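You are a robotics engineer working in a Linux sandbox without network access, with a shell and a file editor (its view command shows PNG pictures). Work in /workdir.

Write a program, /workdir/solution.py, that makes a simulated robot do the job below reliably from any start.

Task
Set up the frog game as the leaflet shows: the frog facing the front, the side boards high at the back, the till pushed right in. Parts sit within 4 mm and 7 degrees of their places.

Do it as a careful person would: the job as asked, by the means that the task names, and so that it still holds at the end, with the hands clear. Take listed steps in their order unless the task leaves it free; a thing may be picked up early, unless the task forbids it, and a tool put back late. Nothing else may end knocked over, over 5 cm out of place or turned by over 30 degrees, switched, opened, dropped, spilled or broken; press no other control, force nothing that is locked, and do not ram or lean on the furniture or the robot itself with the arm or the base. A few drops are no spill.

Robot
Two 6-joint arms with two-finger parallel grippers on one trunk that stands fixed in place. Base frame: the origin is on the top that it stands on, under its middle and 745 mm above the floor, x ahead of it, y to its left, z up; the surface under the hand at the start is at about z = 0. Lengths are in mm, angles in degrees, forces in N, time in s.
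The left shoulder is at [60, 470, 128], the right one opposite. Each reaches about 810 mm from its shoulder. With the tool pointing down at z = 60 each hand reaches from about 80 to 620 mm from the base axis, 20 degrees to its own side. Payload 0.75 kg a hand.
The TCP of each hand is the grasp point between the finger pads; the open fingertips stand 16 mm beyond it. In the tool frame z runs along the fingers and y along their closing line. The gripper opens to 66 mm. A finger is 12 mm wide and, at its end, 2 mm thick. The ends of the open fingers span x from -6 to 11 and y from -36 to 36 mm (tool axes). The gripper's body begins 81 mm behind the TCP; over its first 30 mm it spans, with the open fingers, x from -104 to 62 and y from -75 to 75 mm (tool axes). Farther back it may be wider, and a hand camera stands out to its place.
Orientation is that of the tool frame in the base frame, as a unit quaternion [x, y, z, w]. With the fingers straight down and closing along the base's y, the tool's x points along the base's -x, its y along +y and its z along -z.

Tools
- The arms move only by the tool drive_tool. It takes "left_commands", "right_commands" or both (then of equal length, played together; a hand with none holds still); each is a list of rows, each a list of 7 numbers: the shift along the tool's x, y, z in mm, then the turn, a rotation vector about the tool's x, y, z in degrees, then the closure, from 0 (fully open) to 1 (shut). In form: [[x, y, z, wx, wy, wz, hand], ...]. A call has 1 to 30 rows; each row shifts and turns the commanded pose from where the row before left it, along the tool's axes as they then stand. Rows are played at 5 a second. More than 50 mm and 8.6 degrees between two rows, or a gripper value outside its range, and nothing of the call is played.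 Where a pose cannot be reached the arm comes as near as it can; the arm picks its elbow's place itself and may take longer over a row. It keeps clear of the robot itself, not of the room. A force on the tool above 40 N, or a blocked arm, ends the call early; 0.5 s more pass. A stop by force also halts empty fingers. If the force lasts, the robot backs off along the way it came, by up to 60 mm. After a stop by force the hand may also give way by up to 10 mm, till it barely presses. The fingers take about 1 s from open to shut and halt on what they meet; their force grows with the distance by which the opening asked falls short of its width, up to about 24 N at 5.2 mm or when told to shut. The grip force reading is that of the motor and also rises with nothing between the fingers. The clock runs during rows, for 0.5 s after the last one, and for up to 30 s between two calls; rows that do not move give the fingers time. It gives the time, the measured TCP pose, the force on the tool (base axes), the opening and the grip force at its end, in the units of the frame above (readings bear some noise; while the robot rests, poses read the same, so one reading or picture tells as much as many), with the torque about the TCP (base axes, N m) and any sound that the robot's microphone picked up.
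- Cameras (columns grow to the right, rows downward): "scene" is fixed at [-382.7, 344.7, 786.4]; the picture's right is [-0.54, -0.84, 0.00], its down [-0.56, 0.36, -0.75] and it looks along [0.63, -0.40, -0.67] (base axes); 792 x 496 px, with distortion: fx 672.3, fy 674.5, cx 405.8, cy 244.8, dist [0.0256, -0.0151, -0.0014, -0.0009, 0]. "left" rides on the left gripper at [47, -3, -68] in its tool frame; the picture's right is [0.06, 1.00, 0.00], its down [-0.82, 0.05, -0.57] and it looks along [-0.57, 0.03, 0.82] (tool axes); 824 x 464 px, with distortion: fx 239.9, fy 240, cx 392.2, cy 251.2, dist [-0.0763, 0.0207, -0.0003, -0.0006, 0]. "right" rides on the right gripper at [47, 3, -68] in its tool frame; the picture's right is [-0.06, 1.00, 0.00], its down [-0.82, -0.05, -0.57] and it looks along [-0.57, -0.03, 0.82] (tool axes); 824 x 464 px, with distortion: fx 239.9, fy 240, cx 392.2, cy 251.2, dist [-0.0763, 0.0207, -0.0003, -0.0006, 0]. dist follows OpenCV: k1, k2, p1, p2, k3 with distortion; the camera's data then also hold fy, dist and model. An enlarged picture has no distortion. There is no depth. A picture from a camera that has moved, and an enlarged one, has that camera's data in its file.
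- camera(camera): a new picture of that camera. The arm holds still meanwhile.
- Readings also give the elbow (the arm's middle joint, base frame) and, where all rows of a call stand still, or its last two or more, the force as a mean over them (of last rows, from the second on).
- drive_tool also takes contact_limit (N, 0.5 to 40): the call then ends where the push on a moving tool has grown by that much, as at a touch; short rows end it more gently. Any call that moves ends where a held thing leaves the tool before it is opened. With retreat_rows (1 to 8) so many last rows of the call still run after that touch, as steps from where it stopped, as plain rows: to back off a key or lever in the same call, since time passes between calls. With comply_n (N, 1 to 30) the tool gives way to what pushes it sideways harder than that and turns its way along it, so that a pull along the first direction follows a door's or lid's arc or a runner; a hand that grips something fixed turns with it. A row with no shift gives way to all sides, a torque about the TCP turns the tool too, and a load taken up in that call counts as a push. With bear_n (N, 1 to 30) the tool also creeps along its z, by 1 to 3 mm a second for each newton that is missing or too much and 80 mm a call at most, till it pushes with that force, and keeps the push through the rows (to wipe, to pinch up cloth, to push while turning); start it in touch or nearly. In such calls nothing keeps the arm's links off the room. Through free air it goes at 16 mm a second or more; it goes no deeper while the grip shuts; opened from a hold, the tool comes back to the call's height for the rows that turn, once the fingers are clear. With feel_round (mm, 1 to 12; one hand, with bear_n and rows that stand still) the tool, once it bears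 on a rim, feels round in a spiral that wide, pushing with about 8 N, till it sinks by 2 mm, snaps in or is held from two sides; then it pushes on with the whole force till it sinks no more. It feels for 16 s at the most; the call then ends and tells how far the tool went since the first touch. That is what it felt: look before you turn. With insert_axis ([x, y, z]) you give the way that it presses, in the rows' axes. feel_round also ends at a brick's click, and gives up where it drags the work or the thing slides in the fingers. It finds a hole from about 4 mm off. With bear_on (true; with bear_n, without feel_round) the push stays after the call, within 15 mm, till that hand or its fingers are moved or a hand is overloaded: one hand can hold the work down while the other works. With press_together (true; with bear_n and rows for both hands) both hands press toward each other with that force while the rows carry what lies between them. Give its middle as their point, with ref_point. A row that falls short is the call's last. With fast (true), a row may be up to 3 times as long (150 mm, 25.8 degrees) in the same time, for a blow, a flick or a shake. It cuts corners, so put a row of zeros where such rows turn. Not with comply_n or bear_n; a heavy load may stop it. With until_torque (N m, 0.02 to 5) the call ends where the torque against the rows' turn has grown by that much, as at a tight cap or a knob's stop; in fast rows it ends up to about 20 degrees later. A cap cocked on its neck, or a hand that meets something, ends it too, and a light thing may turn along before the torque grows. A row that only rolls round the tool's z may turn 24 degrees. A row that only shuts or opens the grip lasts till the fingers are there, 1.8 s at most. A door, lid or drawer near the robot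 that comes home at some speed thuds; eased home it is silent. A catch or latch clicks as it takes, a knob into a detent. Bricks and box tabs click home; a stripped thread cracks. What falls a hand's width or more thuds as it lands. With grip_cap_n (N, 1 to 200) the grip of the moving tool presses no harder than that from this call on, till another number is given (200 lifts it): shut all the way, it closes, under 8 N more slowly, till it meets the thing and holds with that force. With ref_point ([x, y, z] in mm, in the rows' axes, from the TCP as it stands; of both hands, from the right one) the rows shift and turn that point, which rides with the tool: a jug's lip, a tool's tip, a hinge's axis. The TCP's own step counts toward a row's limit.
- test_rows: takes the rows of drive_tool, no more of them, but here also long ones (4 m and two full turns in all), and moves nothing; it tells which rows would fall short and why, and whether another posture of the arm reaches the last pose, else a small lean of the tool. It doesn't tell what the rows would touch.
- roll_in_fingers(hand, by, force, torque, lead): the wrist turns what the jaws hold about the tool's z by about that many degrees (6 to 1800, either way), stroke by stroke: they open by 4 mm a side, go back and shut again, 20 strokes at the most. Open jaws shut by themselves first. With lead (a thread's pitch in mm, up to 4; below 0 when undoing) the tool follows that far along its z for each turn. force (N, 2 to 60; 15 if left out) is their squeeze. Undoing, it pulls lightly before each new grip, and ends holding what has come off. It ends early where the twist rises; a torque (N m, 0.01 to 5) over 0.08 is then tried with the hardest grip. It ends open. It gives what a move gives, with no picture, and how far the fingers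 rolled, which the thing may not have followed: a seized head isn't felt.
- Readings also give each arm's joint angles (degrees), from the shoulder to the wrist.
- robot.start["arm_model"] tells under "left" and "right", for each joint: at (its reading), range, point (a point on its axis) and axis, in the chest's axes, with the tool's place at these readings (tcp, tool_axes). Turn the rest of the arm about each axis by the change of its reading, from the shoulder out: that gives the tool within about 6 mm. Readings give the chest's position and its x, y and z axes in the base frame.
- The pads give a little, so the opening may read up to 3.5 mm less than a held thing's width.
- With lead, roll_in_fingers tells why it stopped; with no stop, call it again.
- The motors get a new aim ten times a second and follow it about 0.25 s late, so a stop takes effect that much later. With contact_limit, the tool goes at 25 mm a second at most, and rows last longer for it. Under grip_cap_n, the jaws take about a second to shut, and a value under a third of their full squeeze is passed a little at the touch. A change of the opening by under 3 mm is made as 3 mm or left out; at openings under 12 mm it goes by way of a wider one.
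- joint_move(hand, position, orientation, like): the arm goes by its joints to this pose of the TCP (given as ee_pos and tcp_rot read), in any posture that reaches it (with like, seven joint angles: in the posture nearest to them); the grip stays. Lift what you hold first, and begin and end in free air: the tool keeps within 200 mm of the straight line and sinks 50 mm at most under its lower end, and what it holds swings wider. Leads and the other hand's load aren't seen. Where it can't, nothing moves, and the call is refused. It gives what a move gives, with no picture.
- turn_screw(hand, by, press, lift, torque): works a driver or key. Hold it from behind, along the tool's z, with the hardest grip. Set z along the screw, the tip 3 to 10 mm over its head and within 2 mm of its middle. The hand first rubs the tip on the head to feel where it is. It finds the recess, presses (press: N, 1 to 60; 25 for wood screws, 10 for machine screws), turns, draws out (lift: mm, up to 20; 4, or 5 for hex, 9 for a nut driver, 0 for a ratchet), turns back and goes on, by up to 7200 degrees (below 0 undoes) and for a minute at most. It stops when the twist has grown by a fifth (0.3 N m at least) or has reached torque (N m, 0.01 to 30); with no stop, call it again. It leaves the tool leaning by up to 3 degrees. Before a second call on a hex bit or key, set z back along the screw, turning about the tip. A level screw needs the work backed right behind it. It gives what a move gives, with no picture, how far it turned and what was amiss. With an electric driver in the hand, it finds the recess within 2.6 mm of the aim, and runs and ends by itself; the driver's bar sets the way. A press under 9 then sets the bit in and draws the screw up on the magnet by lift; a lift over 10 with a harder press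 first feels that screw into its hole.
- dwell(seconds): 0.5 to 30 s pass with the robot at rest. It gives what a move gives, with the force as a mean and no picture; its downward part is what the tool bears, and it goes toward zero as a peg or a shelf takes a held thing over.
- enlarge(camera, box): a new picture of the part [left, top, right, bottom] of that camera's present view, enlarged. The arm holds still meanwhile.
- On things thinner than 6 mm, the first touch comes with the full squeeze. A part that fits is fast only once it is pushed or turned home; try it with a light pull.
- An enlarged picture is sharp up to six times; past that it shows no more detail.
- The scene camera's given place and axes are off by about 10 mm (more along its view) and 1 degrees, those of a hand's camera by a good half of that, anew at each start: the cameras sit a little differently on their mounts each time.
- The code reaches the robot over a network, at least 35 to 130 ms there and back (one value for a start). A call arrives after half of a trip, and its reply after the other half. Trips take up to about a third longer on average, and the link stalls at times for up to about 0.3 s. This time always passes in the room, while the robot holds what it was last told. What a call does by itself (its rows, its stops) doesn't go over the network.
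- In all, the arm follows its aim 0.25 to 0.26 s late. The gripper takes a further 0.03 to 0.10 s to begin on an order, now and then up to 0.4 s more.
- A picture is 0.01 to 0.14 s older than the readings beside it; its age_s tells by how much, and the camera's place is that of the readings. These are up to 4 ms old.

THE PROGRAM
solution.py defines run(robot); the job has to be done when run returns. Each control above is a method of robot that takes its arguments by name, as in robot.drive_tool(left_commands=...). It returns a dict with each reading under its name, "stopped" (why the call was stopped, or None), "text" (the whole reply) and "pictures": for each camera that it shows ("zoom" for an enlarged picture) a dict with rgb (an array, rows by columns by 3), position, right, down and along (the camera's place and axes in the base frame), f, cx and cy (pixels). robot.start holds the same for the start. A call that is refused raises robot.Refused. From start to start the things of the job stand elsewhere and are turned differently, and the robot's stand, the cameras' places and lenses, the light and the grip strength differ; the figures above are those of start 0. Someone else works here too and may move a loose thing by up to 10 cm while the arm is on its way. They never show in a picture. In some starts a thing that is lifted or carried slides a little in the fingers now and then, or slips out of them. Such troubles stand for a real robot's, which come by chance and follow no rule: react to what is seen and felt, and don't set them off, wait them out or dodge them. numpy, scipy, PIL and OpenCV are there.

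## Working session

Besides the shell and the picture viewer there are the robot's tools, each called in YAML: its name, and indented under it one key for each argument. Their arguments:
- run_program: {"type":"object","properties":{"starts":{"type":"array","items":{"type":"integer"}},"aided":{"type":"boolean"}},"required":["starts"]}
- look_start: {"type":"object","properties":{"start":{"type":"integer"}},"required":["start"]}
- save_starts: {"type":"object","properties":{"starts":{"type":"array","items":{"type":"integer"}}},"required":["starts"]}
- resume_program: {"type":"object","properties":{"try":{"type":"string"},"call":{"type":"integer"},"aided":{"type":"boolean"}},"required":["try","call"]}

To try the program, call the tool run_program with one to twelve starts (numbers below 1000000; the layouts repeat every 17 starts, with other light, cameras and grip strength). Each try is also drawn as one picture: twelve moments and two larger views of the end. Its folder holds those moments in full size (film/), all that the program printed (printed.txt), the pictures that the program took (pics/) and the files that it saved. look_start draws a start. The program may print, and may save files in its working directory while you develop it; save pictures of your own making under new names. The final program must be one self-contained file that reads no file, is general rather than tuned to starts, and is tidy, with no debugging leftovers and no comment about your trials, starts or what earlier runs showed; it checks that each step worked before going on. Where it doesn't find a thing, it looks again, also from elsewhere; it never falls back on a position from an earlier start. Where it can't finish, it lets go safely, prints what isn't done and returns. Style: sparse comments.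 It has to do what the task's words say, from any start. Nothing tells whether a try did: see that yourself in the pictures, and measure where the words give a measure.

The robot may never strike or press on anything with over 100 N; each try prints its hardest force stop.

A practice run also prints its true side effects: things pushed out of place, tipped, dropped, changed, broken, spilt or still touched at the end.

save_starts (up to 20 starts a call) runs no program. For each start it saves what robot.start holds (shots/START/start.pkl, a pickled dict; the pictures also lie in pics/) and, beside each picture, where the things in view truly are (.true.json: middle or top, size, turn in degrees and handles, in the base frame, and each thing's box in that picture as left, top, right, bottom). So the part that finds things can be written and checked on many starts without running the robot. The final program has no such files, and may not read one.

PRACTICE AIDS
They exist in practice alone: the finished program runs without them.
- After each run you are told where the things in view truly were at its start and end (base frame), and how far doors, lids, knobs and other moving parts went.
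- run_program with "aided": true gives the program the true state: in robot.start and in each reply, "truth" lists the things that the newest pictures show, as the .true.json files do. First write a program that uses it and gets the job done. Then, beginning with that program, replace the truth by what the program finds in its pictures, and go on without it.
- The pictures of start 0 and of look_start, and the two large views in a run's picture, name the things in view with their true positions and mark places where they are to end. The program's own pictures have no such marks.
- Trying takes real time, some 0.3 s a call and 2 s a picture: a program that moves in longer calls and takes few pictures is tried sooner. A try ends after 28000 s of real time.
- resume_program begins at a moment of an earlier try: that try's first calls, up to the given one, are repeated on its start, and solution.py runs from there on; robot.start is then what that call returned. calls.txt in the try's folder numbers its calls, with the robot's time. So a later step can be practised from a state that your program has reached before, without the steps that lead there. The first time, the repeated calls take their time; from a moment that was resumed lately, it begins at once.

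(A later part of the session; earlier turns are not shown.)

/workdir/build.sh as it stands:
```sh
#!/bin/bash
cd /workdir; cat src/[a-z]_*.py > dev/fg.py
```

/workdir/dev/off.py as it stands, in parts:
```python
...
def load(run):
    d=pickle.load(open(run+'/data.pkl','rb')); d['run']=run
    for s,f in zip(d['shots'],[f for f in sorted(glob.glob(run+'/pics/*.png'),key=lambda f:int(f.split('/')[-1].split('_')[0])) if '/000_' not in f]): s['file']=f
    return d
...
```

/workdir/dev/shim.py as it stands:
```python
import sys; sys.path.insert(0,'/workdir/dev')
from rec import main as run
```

```bash
cd /workdir && cat src/i_game.py
```

```text
# ---------------------------------------------------------------- handling the parts

class Hands(Table):
    """Picks parts up, passes them on, and puts them in their seats."""

    def taking_cost(self, arm, part, grasp, things):
        tool = part.T @ grasp.T
        cost = grasp.cost + arm.strain([tool, above(tool, 70)]) if tool[2, 2] < -0.2 else np.inf
        if cost < np.inf:
            hand = arm.hand_points(grasp.opening)
            tips = hand[:, 2] > 0
            cost += crowding(things + [(TABLE, np.eye(4))], apply(tool, hand[~tips]))
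            cost += crowding(things, apply(tool, hand[tips]), 7)
        return cost

    def seating(self, arm, part, tool, opening):
        """The cost of seating the part with the tool at this pose in its frame, and the better seat."""
        hand, things, options = arm.hand_points(opening), self.obstacles(part), []
        for seat in part.seats:
            first, last = (self.cabinet @ seat @ part.way[k] @ tool for k in (0, -1))
            cost = arm.strain([shift(z=30) @ first, first, last])
            if cost < np.inf:
                P = np.vstack([apply(T, hand[hand[:, 2] < 0]) for T in (first, last)])
                cost += crowding(things, P) if room(things, P) > 1 and MAST.distance(P) > 10 else np.inf
            options.append((cost, seat))
        return min(options, key=lambda o: o[0])

    def choose(self, part, arms, things, direct=True, indirect=True):
        """The best arm and grasp: one that leads straight to the seat, or else one for moving the part."""
        options = []
        for arm in arms:
            for grasp in part.grasps if direct else ():
                cost = self.taking_cost(arm, part, grasp, things) + 40 * (arm.hand != part.hand)
                if cost < np.inf:
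                    options.append((cost + self.seating(arm, part, grasp.T, grasp.opening)[0], arm, grasp))
            for grasp in part.passing if indirect else ():
                askew = 0 if part in self.boards else 180 - tilt_of(grasp.T)
                options.append((self.taking_cost(arm, part, grasp, things) + 110 + 0.6 * askew, arm, grasp))
        cost, arm, grasp = min(options, key=lambda o: o[0], default=(np.inf, None, None))
        if cost == np.inf:
            raise Trouble(f"there is no grasp for the {part.name}")
        log("plan", part.name, cost, arm.hand, grasp.T[:3, 3], to_vec(inv(turn(y=180)) @ grasp.T)[3:], grasp.width)
        return arm, grasp

    def close_on(self, arm, part, grasp):
        arm.grasp, hold = grasp, inv(arm.T) @ part.T
        arm.grip(0)
        log("grasp off", to_vec(hold @ grasp.T), "width", arm.width)
        if not arm.holds():
            part.lost = not self.other(arm).held
            raise Trouble(f"the {part.name} was not gripped")
        arm.held, arm.hold = part, grasp.squared(hold)
        part.racked, part.views = False, []

    def let_go(self, arm):
        part, arm.held = arm.held, None
        part.T = arm.T @ arm.hold
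        arm.grip(min(arm.grasp.opening, arm.grasp.width + 12))
        arm.rise(40)
        arm.bias = np.zeros(6)

    def pick(self, part, direct=True):
        """Lifts the part and returns the arm that has it."""
        grasp = None
        try:
            for _ in range(4):
                before = part.T
                arm, grasp = self.choose(part, self.arms, self.obstacles(part), direct)
                self.park(self.other(arm))
                arm.opening = grasp.opening
                self.travel(arm, above(part.T @ grasp.T, 65))
                self.refit(arm, part)
                if norm(to_vec(inv(before) @ part.T)) < 8:
                    break
            arm.approach(above(part.T @ grasp.T, 35))
            self.refit(arm, part)
            arm.go(part.T @ grasp.T, 8)
            self.close_on(arm, part, grasp)
        except Trouble:
            part.doubted = True
            for other in set(part.grasps + part.passing) if grasp else ():
                other.cost += 25 * np.exp(-(norm(to_vec(inv(grasp.T) @ other.T)) / 20) ** 2)
            raise
        arm.rise(50)
        return arm

    def set_down(self, arm, things=()):
        """Puts the held part on a free patch of the table, as nearly upright as may be; a board as nearly flat."""
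        part, things, body = arm.held, self.obstacles() + list(things), arm.body()
        now, hand = arm.T @ arm.hold, arm.hand_points(arm.grasp.opening)
        T = turn(x=90) if part in self.boards else np.eye(4)
        axis = unit(np.cross((T @ inv(arm.hold))[:3, 2], (0, 0, -1)))
        for tilt in range(0, 180, 3):
            tool = part.model.grounded(turn(*tilt * axis) @ T) @ inv(arm.hold)
            if apply(tool, hand[hand[:, 2] < 0])[:, 2].min() > 6 and tool[2, 2] < -0.6:
                break
        options = []
        for x, y, yaw in product(range(200, 440, 30), range(190, 460, 30), range(-180, 180, 45)):
            goal = flat(x, y * arm.side, yaw_of(now) + yaw) @ tool
            options.append((0.1 * norm(goal[:2, 3] - now[:2, 3]) + 0.2 * abs(yaw), goal))
        goal = cheapest(options, lambda G: arm.strain([G, shift(z=70) @ G]),
                        lambda G: crowding(things, apply(G, body), 40))
        if goal is None:
            raise Trouble(f"there is no room for the {part.name}")
        log("set down", part.name, tilt, goal[:3, 3])
        self.travel(arm, shift(z=45) @ goal)
        arm.go(shift(z=-2) @ goal, 8)
        self.let_go(arm)
        part.T, part.lost = flat(*(goal @ arm.hold)[:2, 3], yaw_of(goal @ arm.hold)) @ part.rest, tilt > 0

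    def hand_over(self, giver):
        """Passes a board to the other hand, clear of the table's things, and returns that arm."""
        part, taker, things = giver.held, self.other(giver), self.obstacles()
        direct = taker.hand == part.hand
        in_hand = [(model, inv(giver.T @ giver.hold) @ T) for model, T in giver.things()[:3]]
        choice = [g for g in (part.grasps if direct else part.passing) if g.width < 10
                  and (not direct or self.seating(taker, part, g.T, g.opening)[0] < np.inf)]
        grasp = min(choice, key=lambda g: g.cost + crowding(in_hand, apply(g.T, taker.hand_points(g.opening)), 25))
        holds = ((giver, inv(giver.hold), giver.body()), (taker, grasp.T, taker.hand_points(grasp.opening)))
        options = [(0.1 * z + 0.03 * abs(y) + 0.03 * abs(abs(yaw) - 90) + 0.7 * abs(roll),
                    flat(x, y, yaw, z) @ turn(x=roll))
                   for x, y, z, yaw, roll in product((170, 210, 250, 290), (-40, 0, 40), (135, 160, 185, 210),
                                                     range(-170, 180, 20), range(-45, 46, 15))]
        T = cheapest(options, lambda T: sum(a.strain([T @ G, above(T @ G, 70)]) for a, G, _ in holds),
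                     lambda T: sum(crowding(things, apply(T @ G, P), 35) for _, G, P in holds))
        if T is None:
            raise Trouble(f"the hands cannot meet to pass the {part.name}")
        log("meeting", T[:3, 3], yaw_of(T), tilt_of(T))
        at_meeting = giver.things(giver.solve(T @ inv(giver.hold)))
        self.watch(taker, part.model, T, T[:3, 1], things + at_meeting + giver.things(), apply(T, (0, 0, 30)))
        self.travel(giver, T @ inv(giver.hold))
        self.sight([giver, taker], part)
        giver.go(T @ inv(giver.hold), 15)
        self.sight([giver, taker], part)
        _, grasp = self.choose(part, [taker], things + giver.things()[:3], direct, not direct)
        taker.opening = grasp.opening
        self.travel(taker, above(part.T @ grasp.T, 60))
        taker.approach(above(part.T @ grasp.T, 35))
        taker.go(part.T @ grasp.T, 8)
        self.close_on(taker, part, grasp)
        self.let_go(giver)
        self.park(giver)
        return taker

    def off_course(self, part, step=np.eye(4)):
        """How far the part's keys are from where this step of its way wants them, in the seat's axes."""
        return apply(inv(self.cabinet @ part.seat) @ part.T, part.keys) - apply(step, part.keys)

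    def sits(self, part, slack=0.0):
        misses = [apply(inv(self.cabinet) @ part.T, part.keys) - apply(seat, part.keys) for seat in part.seats]
        log("sits", part.name, min(misses, key=lambda m: norm(m).max()).ravel())
        return norm(np.array(misses)).max(1).min() < part.play + slack

    def follow(self, arms, part, step, slack, via):
        """Takes the held part to a step of its way, with a second push if it lags. Tells whether it got there."""
        x, _, z = apply(step, part.keys[1]) - part.keys[1]
        arm, pressing, push = arms[0], (max(x, 0), 0, min(z, 0)), np.zeros(3)
        for T in via:
            arm.go(self.cabinet @ part.seat @ T @ inv(arm.hold), 5)
        for allowed in (slack - 1, slack):
            arm.go(self.cabinet @ part.seat @ shift(*push) @ step @ inv(arm.hold), 5)
            self.sight(arms, part)
            lags = self.off_course(part, step) + pressing
            log("step", lags.ravel(), arm.force)
            lag = max(np.maximum(lags, (-np.inf, -np.inf, 0)), key=norm)
            if not allowed < norm(lag) < 7.8:
                break
            push = -np.clip(lag, -3, 3)
        return norm(lag) < slack

    def insert(self, arms, part, aside):
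        """Lines the held part up and takes it along its way. Where it doesn't get in, it comes back out."""
        arm, done = arms[0], False
        first, *steps = [shift(*aside) @ step for step in part.way]
        for _ in range(3):
            arm.approach(self.cabinet @ part.seat @ first @ inv(arm.hold), apply(arm.hold, part.keys), 1.0)
            self.sight(arms, part)
            miss = self.off_course(part, first)
            log("lined up", miss.ravel(), aside)
            if norm(miss[:, :2]).max() < 1.3 and np.abs(miss[:, 2]).max() < 3:
                break
        outside = arm.fk(arm.aim)
        try:
            done = all(self.follow(arms, part, step, 6.5 if step is steps[-1] else 4.4,
                                   part.feeling if step is steps[-2] else ()) for step in steps)
        finally:
            if not done and arm.holds():
                arm.go(outside, 8)
        return done

    def place(self, arm, part):
        arms, T = [arm, self.other(arm)], self.cabinet @ part.seat @ part.way[0]
        tool, path = T @ inv(arm.hold), None
        things = [t for G in (tool, shift(z=30) @ tool, self.cabinet @ part.seat @ part.way[-1] @ inv(arm.hold))
                  for t in arm.things(arm.reach(G))]
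        target = apply(T, (part.keys.mean(0) + part.model.skin.mean(0)) / 2)

        def watch():
            self.watch(arms[1], part.model, T, tool[:3, 1], self.obstacles() + things + arm.things(), target)

        if abs(arm.T[1, 3]) > 150:
            watch()
            path = self.route(arm, arm.reach(shift(z=30) @ tool))
        if path:
            arm.play(path)
        else:
            self.park(arms[1])
            self.travel(arm, shift(z=30) @ tool)
            watch()
        self.sight(arms, part)
        if not any(self.insert(arms, part, aside) for aside in ((0, 0), (0, 0), (0, -1), (0, 1), (-1, 0))):
            raise Trouble(f"the {part.name} does not go in")
        self.let_go(arm)
        if part is self.till:
            self.push_home(arms)
        else:
            self.sight(arms, part)

    def in_bay(self):
        miss = self.off_course(self.till)
        return not self.till.lost and miss[:, 1].min() > -76 and np.abs(miss[:, [0, 2]]).max() < 12

    def push_home(self, arms):
        """Pushes at the till's front with the shut fingers till it meets the cabinet."""
        arm, till = arms[0], self.till
        arm.opening, seat, options = 0, self.cabinet @ till.seat, []
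        hand, things = arm.hand_points(0), self.obstacles(till) + arms[1].things()
        for yaw, lean in product((0, 90, 180, -90), range(-20, 21, 10)):
            tool = down(26, 0, 20, yaw, lean) @ shift(-3, 0, -16)
            P = apply(tool, hand)
            tool = shift(y=-8 - P[P[:, 2] < 42, 1].max()) @ tool
            ends = [seat @ shift(y=y) @ tool for y in (self.off_course(till)[:, 1].min() - 14, 0)]
            cost = arm.strain([shift(z=z) @ G for G in ends for z in (0, 60)])
            options.append((cost + crowding(things, np.vstack([apply(G, hand) for G in ends]), 25), tool))
        tool = min(options, key=lambda o: o[0])[1]
        at = lambda y, z=0: self.cabinet @ till.seat @ shift(0, y, z) @ tool
        for beyond in (3, 6, 10):
            out = self.off_course(till)[:, 1].min() - 12
            arm.opening = 0
            self.travel(arm, at(out, 50))
            arm.go(at(out), 10)
            arm.go(at(beyond), 4)
            short = (inv(self.cabinet) @ (arm.T - at(0)))[1, 3]
            log("pushed", to_vec(inv(at(0)) @ arm.T), arm.force, short)
            arm.go(at(min(short, 0) - 15), 8)
            arm.rise(50)
            till.T = self.cabinet @ till.seat @ shift(y=min(short, 0))
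            arm.grip(40)
            self.sight(arms, till)
            if self.off_course(till)[:, 1].min() > -1.5:
                return


# ---------------------------------------------------------------- the job

POST, PIVOT = np.array([131.1, -84.5, TOP + 22]), np.array([-54.0, 35.0])
UP = np.array([0, 0, 1])


class Game(Hands):
    def turned(self, angle):
        """The cabinet as it stands after a pull at its front right post has turned it by the angle."""
        return self.cabinet @ shift(*PIVOT) @ turn(z=angle) @ shift(*-PIVOT)

    def watch_cabinet(self, arm, things):
        self.watch(arm, CABINET, self.cabinet, UP, self.obstacles() + things, apply(self.cabinet, TOP * UP))

    def turn_cabinet(self, wanted):
        """Turns the cabinet by its front right post till wanted(), the angle still to go, is used up."""
        arm, options = self.right, []
        for grasp in grasps(CABINET, shift(*POST), 10, ALONG, 15, 32, leans=range(-30, 31, 10)):
            ends = [T @ grasp.T for T in (self.cabinet, self.turned(wanted()))]
            cost = grasp.cost + arm.strain([shift(z=z) @ G for G in ends for z in (0, 70)])
            options.append((cost + crowding(self.obstacles(), apply(ends[0], HAND), 25), grasp))
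        grasp = arm.grasp = min(options, key=lambda o: o[0])[1]
        self.park(self.left)
        arm.opening = grasp.opening
        self.travel(arm, shift(z=70) @ self.cabinet @ grasp.T)
        pulling = [t for angle in (0, wanted()) for t in arm.things(arm.reach(self.turned(angle) @ grasp.T))]
        self.watch_cabinet(self.left, pulling + arm.things())
        self.sight(self.arms)
        arm.approach(shift(z=40) @ self.cabinet @ grasp.T)
        arm.go(self.cabinet @ grasp.T, 8)
        arm.grip(0)
        log("post", arm.width, wanted())
        if not arm.holds():
            raise Trouble("the cabinet's post was not gripped")
        lever = POST[:2] - PIVOT
        for _ in range(14):
            angle = np.clip(wanted(), -7, 7)
            if abs(angle) < 1:
                break
            goal, before = self.turned(angle) @ grasp.T, arm.T[:3, 3]
            goal[:3, 3] += arm.fk(arm.aim)[:3, 3] - (self.cabinet @ grasp.T)[:3, 3]
            arm.go(goal, 6)
            dx, dy, _ = (arm.T[:3, 3] - before) @ self.cabinet[:3, :3]
            self.move_cabinet(self.turned(np.degrees((lever[0] * dy - lever[1] * dx) / (lever @ lever))))
            self.sight(self.arms, loose=3)
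            log("turned", angle, self.cabinet[:2, 3], yaw_of(self.cabinet), arm.force, arm.T[:3, 3] - arm.fk(arm.aim)[:3, 3])
        arm.go(arm.T, 6)
        arm.grip(grasp.opening)
        arm.rise(70)
        self.sight(self.arms, loose=3)

    def clear_lane(self):
        """The robot's own mast may stand where the till has to start from; then the cabinet is turned away."""
        till = self.till
        lane = np.vstack([apply(till.seat @ step, TILL.skin) for step in till.way])

        def wanted(gap=12):
            return next((a for a in range(45) if MAST.distance(apply(self.turned(a), lane)) > gap), 45)

        if wanted(8) > 0:
            swept = [(CABINET, self.turned(a)) for a in np.linspace(0, wanted() + 3, 5)]
            if room(swept, apply(till.T, TILL.skin)) < 30:
                self.set_down(self.pick(till, direct=False), swept)
            self.turn_cabinet(wanted)

    def turn_back(self, start):
        """Brings the cabinet back near to where it stood, as far as the mast lets it."""
        knob = apply(self.till.seat, TILL.skin)

        def wanted(distance=36, angle=20):
            near = lambda T: norm(T[:2, 3] - start[:2, 3]) < distance and abs(yaw_of(inv(start) @ T)) < angle
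            stop = lambda T: near(T) or MAST.distance(apply(T, knob)) < 8
            return next((a for a in range(0, -45, -1) if stop(self.turned(a))), 0)

        if wanted(43, 25) < 0:
            self.turn_cabinet(wanted)

    def fit_in(self, part):
        """Takes the part one stage on, from wherever it is."""
        arm = next((a for a in self.arms if a.held), None)
        if arm is None:
            if part.lost or part.doubted:
                self.find(part)
                part.seated = self.sits(part)
            if part is self.till and self.in_bay():
                self.park(self.left)
                self.watch(self.left, TILL, part.T, UP, self.obstacles() + self.right.things(), part.T[:3, 3])
                self.push_home(self.arms)
                part.seated = self.sits(part)
                return
            if part.seated:
                return
            if part is self.till:
                self.clear_lane()
            arm = self.pick(part)
        cost, part.seat = self.seating(arm, part, inv(arm.hold), arm.grasp.opening)
        if cost < np.inf and arm.grasp in part.grasps:
            self.place(arm, part)
            part.seated = self.sits(part)
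            part.lost = not (part.seated or part is self.till)
        elif part in self.boards and part.passing:
            self.hand_over(arm)
        else:
            self.set_down(arm)

    def recover(self):
        """Takes stock after a trouble and gets the hands clear. Small parts are put down for a new grasp."""
        for arm in self.arms:
            arm.read(arm.robot.dwell(seconds=1))
            if arm.held and not arm.holds():
                part, arm.held = arm.held, None
                part.T = arm.T @ arm.hold
                part.lost = not (part is self.till and self.in_bay())
        for arm in self.arms:
            close = arm.opening == 0 or room(self.things(), apply(arm.T, arm.body())) < 40
            if not arm.held:
                arm.grip(min(arm.width + 14, OPEN))
            if close:
                with suppress(Trouble):
                    arm.rise(70)
        for arm in self.arms:
            if not arm.held:
                self.park(arm)
        if self.astray:
            self.find_cabinet_again()
        for arm in self.arms:
            if arm.held and arm.held not in self.boards:
                self.set_down(arm)

    def attempt(self, step, *args):
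        """Runs a step, and recovers if it fails. Tells whether it went without trouble."""
        for action in [lambda: step(*args)] + [self.recover] * 3:
            try:
                action()
                return action != self.recover
            except (Trouble, ValueError, cv2.error, self.left.robot.Refused) as trouble:
                print(str(trouble)[:150])
                log("" if isinstance(trouble, Trouble) else __import__("traceback").format_exc())
                log("TROUBLE" + "2" * (action == self.recover), trouble)
        return False

    def inspect(self):
        """Looks at the game from both sides and notes which parts have left their places."""
        for arm in self.arms:
            self.park(arm)
        for arm in self.arms:
            self.watch_cabinet(arm, self.other(arm).things())
        for part in self.parts:
            if part.seated and part is not self.till:
                try:
                    self.sight(self.arms, part)
                    part.lost = not self.sits(part, 2.5)
                except Trouble:
                    part.lost = True
                part.seated = not part.lost

    def free_hands(self):
        for arm in self.arms:
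            if arm.held:
                self.set_down(arm)

    def get_bearings(self):
        self.cabinet = calibrate(self.arms)

    def assemble(self):
        if not any(self.attempt(self.get_bearings) for _ in range(2)):
            return
        start = self.cabinet
        self.attempt(self.survey, self.parts[:4] + [self.till])
        self.attempt(self.find_rack)
        for _ in range(3):
            for part in self.parts:
                failures = 0
                for _ in range(10):
                    if not part.seated and failures < 5:
                        log("=====", part.name)
                        failures += not self.attempt(self.fit_in, part)
                any(self.attempt(self.free_hands) for _ in range(3))
            any(self.attempt(self.turn_back, start) for _ in range(2))
            log("===== inspect")
            self.attempt(self.inspect)
            if all(part.seated for part in self.parts):
                break
        log("cabinet moved", to_vec(inv(start) @ self.cabinet))


def run(robot):
    game = Game(robot)
    game.assemble()
    for arm in game.arms:
        game.attempt(game.park, arm)
    missing = [part.name for part in game.parts if not part.seated]
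    print("Not in place: " + ", ".join(missing) if missing else "The frog game is set up.")
    return game  # DEV
```

```bash
cd /workdir && cat runs/035_start813/printed.txt; sed -n 430,530p runs/035_start813/calls.txt | cut -c1-160; ls runs/035_start813/pics | tr '\n' ' '
```

```text
the right side board is not where it was
the left side board is not where it was
The frog game is set up.
430 727.8 s dwell
431 727.9 s camera
432 731.0 s drive_tool
433 733.7 s drive_tool
434 734.8 s dwell
435 734.9 s camera
436 736.0 s dwell
437 736.1 s camera
438 738.8 s drive_tool
439 739.9 s dwell
440 740.0 s camera
441 741.1 s dwell
442 741.2 s camera
443 743.2 s drive_tool
444 744.3 s dwell
445 744.4 s camera
446 745.5 s dwell
447 745.6 s camera
448 748.2 s drive_tool
449 749.4 s drive_tool
450 751.2 s drive_tool
451 753.0 s drive_tool
452 754.2 s dwell
453 754.3 s camera
454 755.4 s dwell
455 755.5 s camera
456 758.5 s drive_tool
457 759.6 s dwell
458 759.7 s camera
459 760.9 s dwell
460 761.0 s camera
461 764.9 s drive_tool
462 766.7 s drive_tool
463 767.8 s dwell
464 767.9 s camera
465 769.1 s dwell
466 769.2 s camera
467 769.8 s test_rows
468 772.6 s drive_tool
469 772.9 s test_rows
470 778.2 s drive_tool
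471 779.3 s dwell
472 779.4 s camera
473 781.1 s dwell
474 782.7 s dwell
475 784.9 s drive_tool
476 787.1 s drive_tool
477 787.4 s test_rows
478 790.0 s drive_tool
479 790.3 s test_rows
480 794.9 s drive_tool
481 796.0 s dwell
482 796.1 s camera
483 796.5 s test_rows
484 803.1 s drive_tool
485 805.9 s drive_tool
486 807.0 s dwell
487 807.1 s camera
488 807.9 s test_rows
489 814.5 s drive_tool
490 821.1 s drive_tool
491 822.3 s drive_tool
492 823.4 s dwell
493 823.5 s camera
494 826.0 s drive_tool
495 828.6 s drive_tool
496 829.8 s dwell
497 829.9 s camera
498 832.2 s drive_tool
499 834.6 s drive_tool
500 836.7 s drive_tool
501 837.3 s test_rows
502 842.5 s drive_tool
503 842.7 s test_rows
504 845.4 s drive_tool
505 846.5 s dwell
506 846.6 s camera
507 847.8 s dwell
508 847.9 s camera
509 851.1 s drive_tool
510 853.7 s drive_tool
511 854.8 s dwell
512 854.9 s camera
513 856.0 s dwell
514 856.1 s camera
515 858.7 s drive_tool
516 859.8 s dwell
517 859.9 s camera
518 861.0 s dwell
519 861.1 s camera
520 863.0 s drive_tool
521 864.1 s dwell
522 864.2 s camera
523 865.4 s dwell
524 865.5 s camera
525 867.8 s drive_tool
526 869.2 s drive_tool
527 870.9 s drive_tool
528 872.7 s drive_tool
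529 873.8 s dwell
530 873.9 s camera
000_left.json 000_left.png 000_right.json 000_right.png 000_scene.json 000_scene.png 006_right.json 006_right.png 010_right.json 010_right.png 013_right.json 013_right.png 020_left.json 020_left.png 023_left.json 023_left.png 027_left.json 027_left.png 031_right.json 031_right.png 036_right.json 036_right.png 041_right.json 041_right.png 046_right.json 046_right.png 051_right.json 051_right.png 056_right.json 056_right.png 063_right.json 063_right.png 070_left.json 070_left.png 075_left.json 075_left.png 080_left.json 080_left.png 085_left.json 085_left.png 090_left.json 090_left.png 097_left.json 097_left.png 103_right.json 103_right.png 110_left.json 110_left.png 116_left.json 116_left.png 123_right.json 123_right.png 126_right.json 126_right.png 138_right.json 138_right.png 140_left.json 140_left.png 145_right.json 145_right.png 147_left.json 147_left.png 150_right.json 150_right.png 152_left.json 152_left.png 155_right.json 155_right.png 158_left.json 158_left.png 162_right.json 162_right.png 164_left.json 164_left.png 172_right.json 172_right.png 175_right.json 175_right.png 185_right.json 185_right.png 187_left.json 187_left.png 192_right.json 192_right.png 194_left.json 194_left.png 197_right.json 197_right.png 199_left.json 199_left.png 202_right.json 202_right.png 204_left.json 204_left.png 208_right.json 208_right.png 210_left.json 210_left.png 214_right.json 214_right.png 216_left.json 216_left.png 224_right.json 224_right.png 227_right.json 227_right.png 237_right.json 237_right.png 239_left.json 239_left.png 244_right.json 244_right.png 246_left.json 246_left.png 250_right.json 250_right.png 252_left.json 252_left.png 255_right.json 255_right.png 257_left.json 257_left.png 261_right.json 261_right.png 263_left.json 263_left.png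 267_right.json 267_right.png 269_left.json 269_left.png 276_right.json 276_right.png 280_right.json 280_right.png 291_right.json 291_right.png 293_left.json 293_left.png 297_right.json 297_right.png 299_left.json 299_left.png 303_right.json 303_right.png 305_left.json 305_left.png 308_right.json 308_right.png 310_left.json 310_left.png 314_right.json 314_right.png 316_left.json 316_left.png 324_left.json 324_left.png 327_left.json 327_left.png 338_left.json 338_left.png 340_right.json 340_right.png 345_left.json 345_left.png 347_right.json 347_right.png 350_left.json 350_left.png 352_right.json 352_right.png 355_left.json 355_left.png 357_right.json 357_right.png 364_left.json 364_left.png 366_right.json 366_right.png 369_left.json 369_left.png 371_right.json 371_right.png 374_left.json 374_left.png 376_right.json 376_right.png 380_left.json 380_left.png 382_right.json 382_right.png 390_left.json 390_left.png 393_left.json 393_left.png 404_left.json 404_left.png 410_left.json 410_left.png 415_left.json 415_left.png 419_left.json 419_left.png 424_left.json 424_left.png 430_left.json 430_left.png 434_left.json 434_left.png 438_left.json 438_left.png 441_left.json 441_left.png 453_left.json 453_left.png 455_right.json 455_right.png 458_left.json 458_left.png 460_right.json 460_right.png 477_right.json 477_right.png 479_left.json 479_left.png 483_right.json 483_right.png 485_left.json 485_left.png 488_right.json 488_right.png 490_left.json 490_left.png 493_right.json 493_right.png 496_left.json 496_left.png 502_right.json 502_right.png 504_left.json 504_left.png 507_right.json 507_right.png 509_left.json 509_left.png 513_right.json 513_right.png 515_left.json 515_left.png 521_left.json 521_left.png 532_left.json 532_left.png 537_left.json 537_left.png 543_left.json 543_left.png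 548_left.json 548_left.png 557_left.json 557_left.png 559_right.json 559_right.png 563_left.json 563_left.png 565_right.json 565_right.png 568_left.json 568_left.png 570_right.json 570_right.png 573_left.json 573_left.png 575_right.json 575_right.png 582_left.json 582_left.png 584_right.json 584_right.png 587_left.json 587_left.png 589_right.json 589_right.png 593_left.json 593_left.png 595_right.json 595_right.png 602_right.json 602_right.png 606_right.json 606_right.png 622_right.json 622_right.png 624_left.json 624_left.png 631_right.json 631_right.png 633_left.json 633_left.png 636_right.json 636_right.png 638_left.json 638_left.png 642_right.json 642_right.png 644_left.json 644_left.png 647_right.json 647_right.png 649_left.json 649_left.png 652_right.json 652_right.png 654_left.json 654_left.png 657_right.json 657_right.png 659_left.json 659_left.png 664_right.json 664_right.png 666_left.json 666_left.png 673_right.json 673_right.png 676_right.json 676_right.png 686_right.json 686_right.png 688_left.json 688_left.png 692_right.json 692_right.png 694_left.json 694_left.png 697_right.json 697_right.png 699_left.json 699_left.png 702_right.json 702_right.png 704_left.json 704_left.png 707_right.json 707_right.png 709_left.json 709_left.png 712_right.json 712_right.png 714_left.json 714_left.png 717_right.json 717_right.png 719_left.json 719_left.png 723_right.json 723_right.png 725_left.json 725_left.png 737_right.json 737_right.png 739_left.json 739_left.png 752_right.json 752_right.png 754_left.json 754_left.png 756_right.json 756_right.png 758_left.json 758_left.png 760_right.json 760_right.png 762_left.json 762_left.png 764_right.json 764_right.png 766_left.json 766_left.png 768_right.json 768_right.png 770_left.json 770_left.png 772_right.json 772_right.png 774_left.json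 774_left.png 776_right.json 776_right.png 778_left.json 778_left.png 
```

```bash
cd /workdir && cmp solution.py dev/bak/final1.py && ./build.sh && cp dev/shim.py solution.py; cat dev/tt.py; cat dev/summ.py
```

```text
import sys,re
from off import *
run='/workdir/runs/'+sys.argv[1]; name=sys.argv[2]; a,b=int(sys.argv[3]),int(sys.argv[4])
d=pickle.load(open(run+'/data.pkl','rb'))
L=open(run+'/log.txt').read().split('\n'); notes={}; n=0
for l in L:
    if l.startswith('   ['): n=int(l.split()[1])
    elif l.startswith(('lined','step','sits','TROUBLE','pushed')): notes[n]=notes.get(n,'')+re.sub(' +',' ',l)[:75]
for s in d['shots']:
    if a<=s['n']<=b and s['n'] in notes:
        c=[t for t in s['truth'] if 'cabinet' in t['name']]
        if not c: continue
        c=c[0]; C=flat(*c['centre'][:2],c['yaw'])
        ts=[t for t in s['truth'] if name in t['name']]
        if len(sys.argv)>5: ts=sorted(ts,key=lambda t:abs(apply(inv(C),t['centre'])[0]-float(sys.argv[5])))[:1]
        for t in ts: print(s['n'],apply(inv(C),t['centre']).round(1),wrap(t['yaw']-c['yaw']),t['tilt'],t['foot_top_z'],notes[s['n']])
"""summary of a run: python summ.py 023"""
import sys,glob,re,pickle,numpy as np
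sys.path.insert(0,'/workdir/dev')
for run in sorted(glob.glob(f'/workdir/runs/{sys.argv[1]}_*'),key=lambda r:int(r.split('start')[1])):
    L=open(run+'/log.txt').read(); out=[]; cur='';n=''
    for l in L.split('\n'):
        if l.startswith('====='): cur=l[6:]
        elif l.startswith('   ['): n=l.split()[1]
        elif l.startswith(('TROUBLE','FORCED')): out.append(f'\n    {cur}@{n}: '+re.sub(r'stopped in row|; the comm.*|\(the read.*|the |arm was stopped:|\((left|right) hand\)','',l)[:100])
        elif l.startswith('set down') and 'till' not in l: out.append('\n    '+l)
        elif l.startswith(('Traceback','cabinet moved')): out.append(' | '+l[:60])
    P=open(run+'/printed.txt').read().strip().split('\n')
    print(run.split('start')[1],f'(L{int(run.split("start")[1])%17})',[l for l in P if l.startswith(('Not in','The frog game'))],re.findall(r'\] t ([\d.]+)',L)[-1:],*out)
```

run_program:
  starts: [813,830]
  aided: true

```text
start 813: the program ran to its end; ended at 1026 s after 640 calls; force stops 0; side effects: none; picture: runs/036_start813/film.png
truly, at the start (base frame, mm): frog game cabinet middle [232.0, 10.0, 48.0], turned -87.0 degrees; arched back board middle [371.0, 266.0, 66.0], turned -23.0 degrees; sloping side board middle [404.0, 344.0, 46.0], turned -23.0 degrees; little bridge middle [277.0, -315.0, 19.0], turned -86.0 degrees; sloping side board middle [388.0, 305.0, 46.0], turned -23.0 degrees; little bridge middle [407.0, -229.0, 19.0], turned -95.0 degrees; brass frog middle [339.0, -210.0, 29.0], turned -54.0 degrees; paddle wheel middle [325.0, -296.0, 15.0], turned -7.0 degrees; token till middle [184.0, -220.0, 21.0], turned -95.0 degrees; board rest middle [388.0, 305.0, 12.0], turned -113.0 degrees; game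 leaflet middle [542.0, -416.0, 133.0], turned -91.0 degrees
truly, at the end (base frame, mm): frog game cabinet middle [265.0, -14.0, 48.0], turned -70.0 degrees; arched back board middle [359.0, 21.0, 120.0], turned 110.0 degrees; sloping side board middle [221.0, 109.0, 100.0], turned 20.0 degrees; little bridge middle [180.0, 45.0, 81.0], turned -70.0 degrees; sloping side board middle [310.0, -137.0, 100.0], turned 20.0 degrees; little bridge middle [238.0, -114.0, 81.0], turned -70.0 degrees; brass frog middle [295.0, -3.0, 91.0], turned -70.0 degrees; paddle wheel middle [209.0, -35.0, 86.0], turned 20.0 degrees; token till middle [188.0, -43.0, 31.0], turned -70.0 degrees; board rest middle [388.0, 305.0, 12.0], turned -113.0 degrees; game leaflet middle [542.0, -416.0, 133.0], turned -91.0 degrees; brass polish tin middle [565.0, 520.0, 55.0], turned -80.0 degrees
The frog game is set up.
1088 s real

start 830: the program ran to its end; ended at 1083 s after 698 calls; force stops 0; side effects: none; picture: runs/036_start830/film.png
truly, at the start (base frame, mm): frog game cabinet middle [232.0, 10.0, 48.0], turned -87.0 degrees; arched back board middle [371.0, 266.0, 66.0], turned -23.0 degrees; sloping side board middle [404.0, 344.0, 46.0], turned -23.0 degrees; little bridge middle [277.0, -315.0, 19.0], turned -86.0 degrees; sloping side board middle [388.0, 305.0, 46.0], turned -23.0 degrees; little bridge middle [407.0, -229.0, 19.0], turned -95.0 degrees; brass frog middle [339.0, -210.0, 29.0], turned -54.0 degrees; paddle wheel middle [325.0, -296.0, 15.0], turned -7.0 degrees; token till middle [184.0, -220.0, 21.0], turned -95.0 degrees; board rest middle [388.0, 305.0, 12.0], turned -113.0 degrees; game leaflet middle [542.0, -416.0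, 133.0], turned -91.0 degrees
truly, at the end (base frame, mm): frog game cabinet middle [259.0, -12.0, 48.0], turned -73.0 degrees; arched back board middle [354.0, 18.0, 120.0], turned 107.0 degrees; sloping side board middle [221.0, 114.0, 100.0], turned 17.0 degrees; little bridge middle [178.0, 52.0, 81.0], turned -73.0 degrees; sloping side board middle [296.0, -137.0, 100.0], turned 17.0 degrees; little bridge middle [226.0, -110.0, 81.0], turned -73.0 degrees; brass frog middle [290.0, -2.0, 91.0], turned -73.0 degrees; paddle wheel middle [203.0, -31.0, 86.0], turned -163.0 degrees; token till middle [180.0, -36.0, 31.0], turned -73.0 degrees; board rest middle [388.0, 305.0, 12.0], turned -113.0 degrees; game leaflet middle [542.0, -416.0, 133.0], turned -91.0 degrees; brass polish tin middle [565.0, 520.0, 55.0], turned -80.0 degrees
the paddle wheel is not where it was
The frog game is set up.
1182 s real
```

```bash
cd /workdir && cp dev/bak/final1.py solution.py; ls runs/035_start813/film; head -3 runs/035_start813/calls.txt; wc -l runs/035_start813/calls.txt; awk 'NR>=360 && NR<=432' runs/035_start813/calls.txt | tr '\n' ';'; cat tools/mont.py
```

```text
00_0s.png
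01_38s.png
02_79s.png
03_120s.png
04_180s.png
05_255s.png
06_405s.png
07_565s.png
08_746s.png
09_873s.png
10_1023s.png
11_1173s.png
1 1.1 s joint_move
2 4.3 s drive_tool
3 6.9 s drive_tool
726 runs/035_start813/calls.txt
360 590.2 s camera;361 590.8 s test_rows;362 597.4 s drive_tool;363 600.2 s drive_tool;364 601.3 s dwell;365 601.4 s camera;366 602.0 s test_rows;367 608.6 s drive_tool;368 610.9 s drive_tool;369 612.0 s dwell;370 612.1 s camera;371 612.5 s test_rows;372 615.1 s drive_tool;373 616.2 s dwell;374 616.4 s camera;375 616.7 s test_rows;376 623.3 s drive_tool;377 624.8 s drive_tool;378 625.9 s dwell;379 626.0 s camera;380 626.4 s test_rows;381 633.0 s drive_tool;382 636.1 s drive_tool;383 637.2 s dwell;384 637.3 s camera;385 637.6 s test_rows;386 643.2 s drive_tool;387 644.3 s dwell;388 644.4 s camera;389 648.6 s test_rows;390 651.1 s drive_tool;391 652.2 s dwell;392 652.3 s camera;393 655.1 s drive_tool;394 656.2 s dwell;395 656.3 s camera;396 659.0 s drive_tool;397 661.4 s drive_tool;398 663.2 s drive_tool;399 664.4 s test_rows;400 671.1 s drive_tool;401 672.7 s drive_tool;402 673.1 s test_rows;403 679.7 s drive_tool;404 680.8 s drive_tool;405 681.9 s dwell;406 682.0 s camera;407 683.1 s dwell;408 683.2 s camera;409 686.5 s drive_tool;410 687.6 s dwell;411 687.7 s camera;412 688.8 s dwell;413 688.9 s camera;414 690.0 s test_rows;415 693.4 s drive_tool;416 695.9 s drive_tool;417 698.5 s drive_tool;418 700.7 s drive_tool;419 703.1 s drive_tool;420 705.8 s drive_tool;421 707.6 s drive_tool;422 707.9 s test_rows;423 713.3 s drive_tool;424 713.6 s test_rows;425 719.2 s drive_tool;426 719.8 s test_rows;427 725.4 s drive_tool;428 726.5 s dwell;429 726.6 s camera;430 727.8 s dwell;431 727.9 s camera;432 731.0 s drive_tool;import sys
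from PIL import Image, ImageDraw
# mont.py out cols scale files...
out=sys.argv[1]; cols=int(sys.argv[2]); sc=float(sys.argv[3]); fs=sys.argv[4:]
ims=[Image.open(f).convert('RGB') for f in fs]
ims=[i.resize((int(i.width*sc),int(i.height*sc)),Image.LANCZOS) for i in ims]
w=max(i.width for i in ims); h=max(i.height for i in ims)
rows=(len(ims)+cols-1)//cols
W=Image.new('RGB',(w*cols,h*rows))
d=ImageDraw.Draw(W)
for k,i in enumerate(ims):
    W.paste(i,((k%cols)*w,(k//cols)*h))
    d.text(((k%cols)*w+3,(k//cols)*h+3),'/'.join(fs[k].split('/')[-1:]),fill=(255,255,0))
W.save(out)
```

View /workdir/runs/035_start813/film.png

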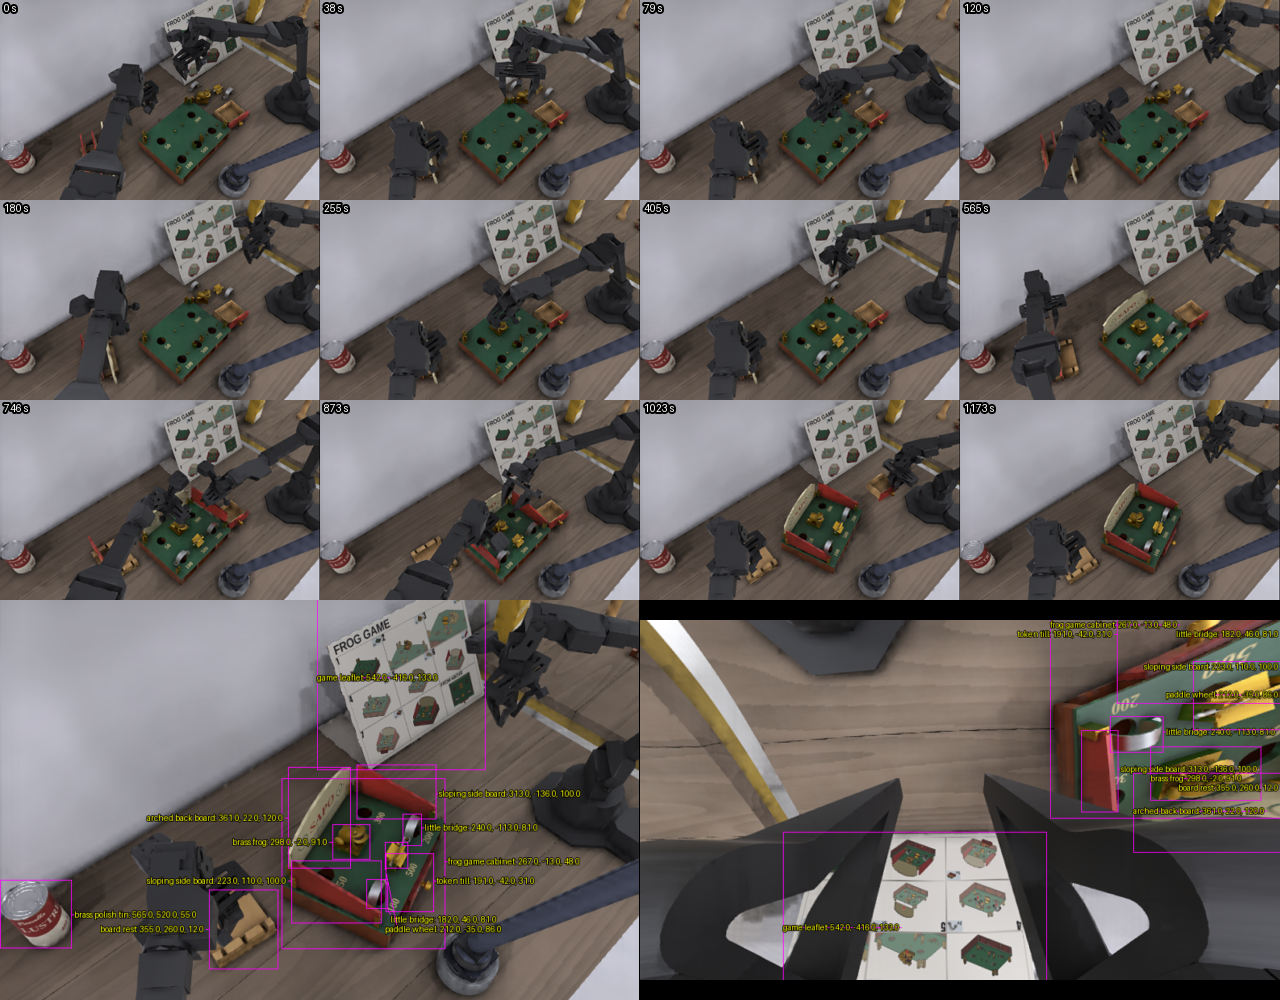

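```bash
cd /workdir && R=runs/035_start813/pics; python tools/mont.py /tmp/m.png 2 0.8 $R/390_left.png $R/393_left.png $R/438_left.png $R/441_left.png $R/453_left.png $R/532_left.png; python - <<'E'
import json
for n in ['390_left','393_left','438_left','441_left','453_left','455_right','521_left','532_left']:
    d=json.load(open(f'/workdir/runs/035_start813/pics/{n}.json'))
    print(n,{k:d[k] for k in d if k in('position','along','right')})
E
```

```text
390_left {'position': [426.0, 284.6, 222.1], 'right': [0.2922, 0.9538, 0.0705], 'along': [0.3359, -0.0334, -0.9413]}
393_left {'position': [424.3, 285.2, 189.9], 'right': [0.3245, 0.9432, 0.0719], 'along': [0.3227, -0.039, -0.9457]}
438_left {'position': [423.9, 284.8, 218.9], 'right': [0.3013, 0.9509, 0.0708], 'along': [0.3316, -0.0349, -0.9427]}
441_left {'position': [425.2, 279.3, 186.0], 'right': [0.2892, 0.9494, 0.122], 'along': [0.3399, 0.0173, -0.9403]}
453_left {'position': [254.5, 45.4, 302.7], 'right': [-0.994, -0.1093, 0.0106], 'along': [-0.0514, 0.3777, -0.9245]}
455_right {'position': [421.6, -145.1, 296.7], 'right': [-0.5778, -0.8136, 0.0656], 'along': [-0.8158, 0.5728, -0.0809]}
521_left {'position': [373.2, 353.2, 200.3], 'right': [0.2972, 0.9541, 0.0364], 'along': [0.5417, -0.1371, -0.8293]}
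532_left {'position': [288.7, 323.0, 355.9], 'right': [0.9994, 0.0344, -0.0019], 'along': [0.0167, -0.5328, -0.8461]}
```

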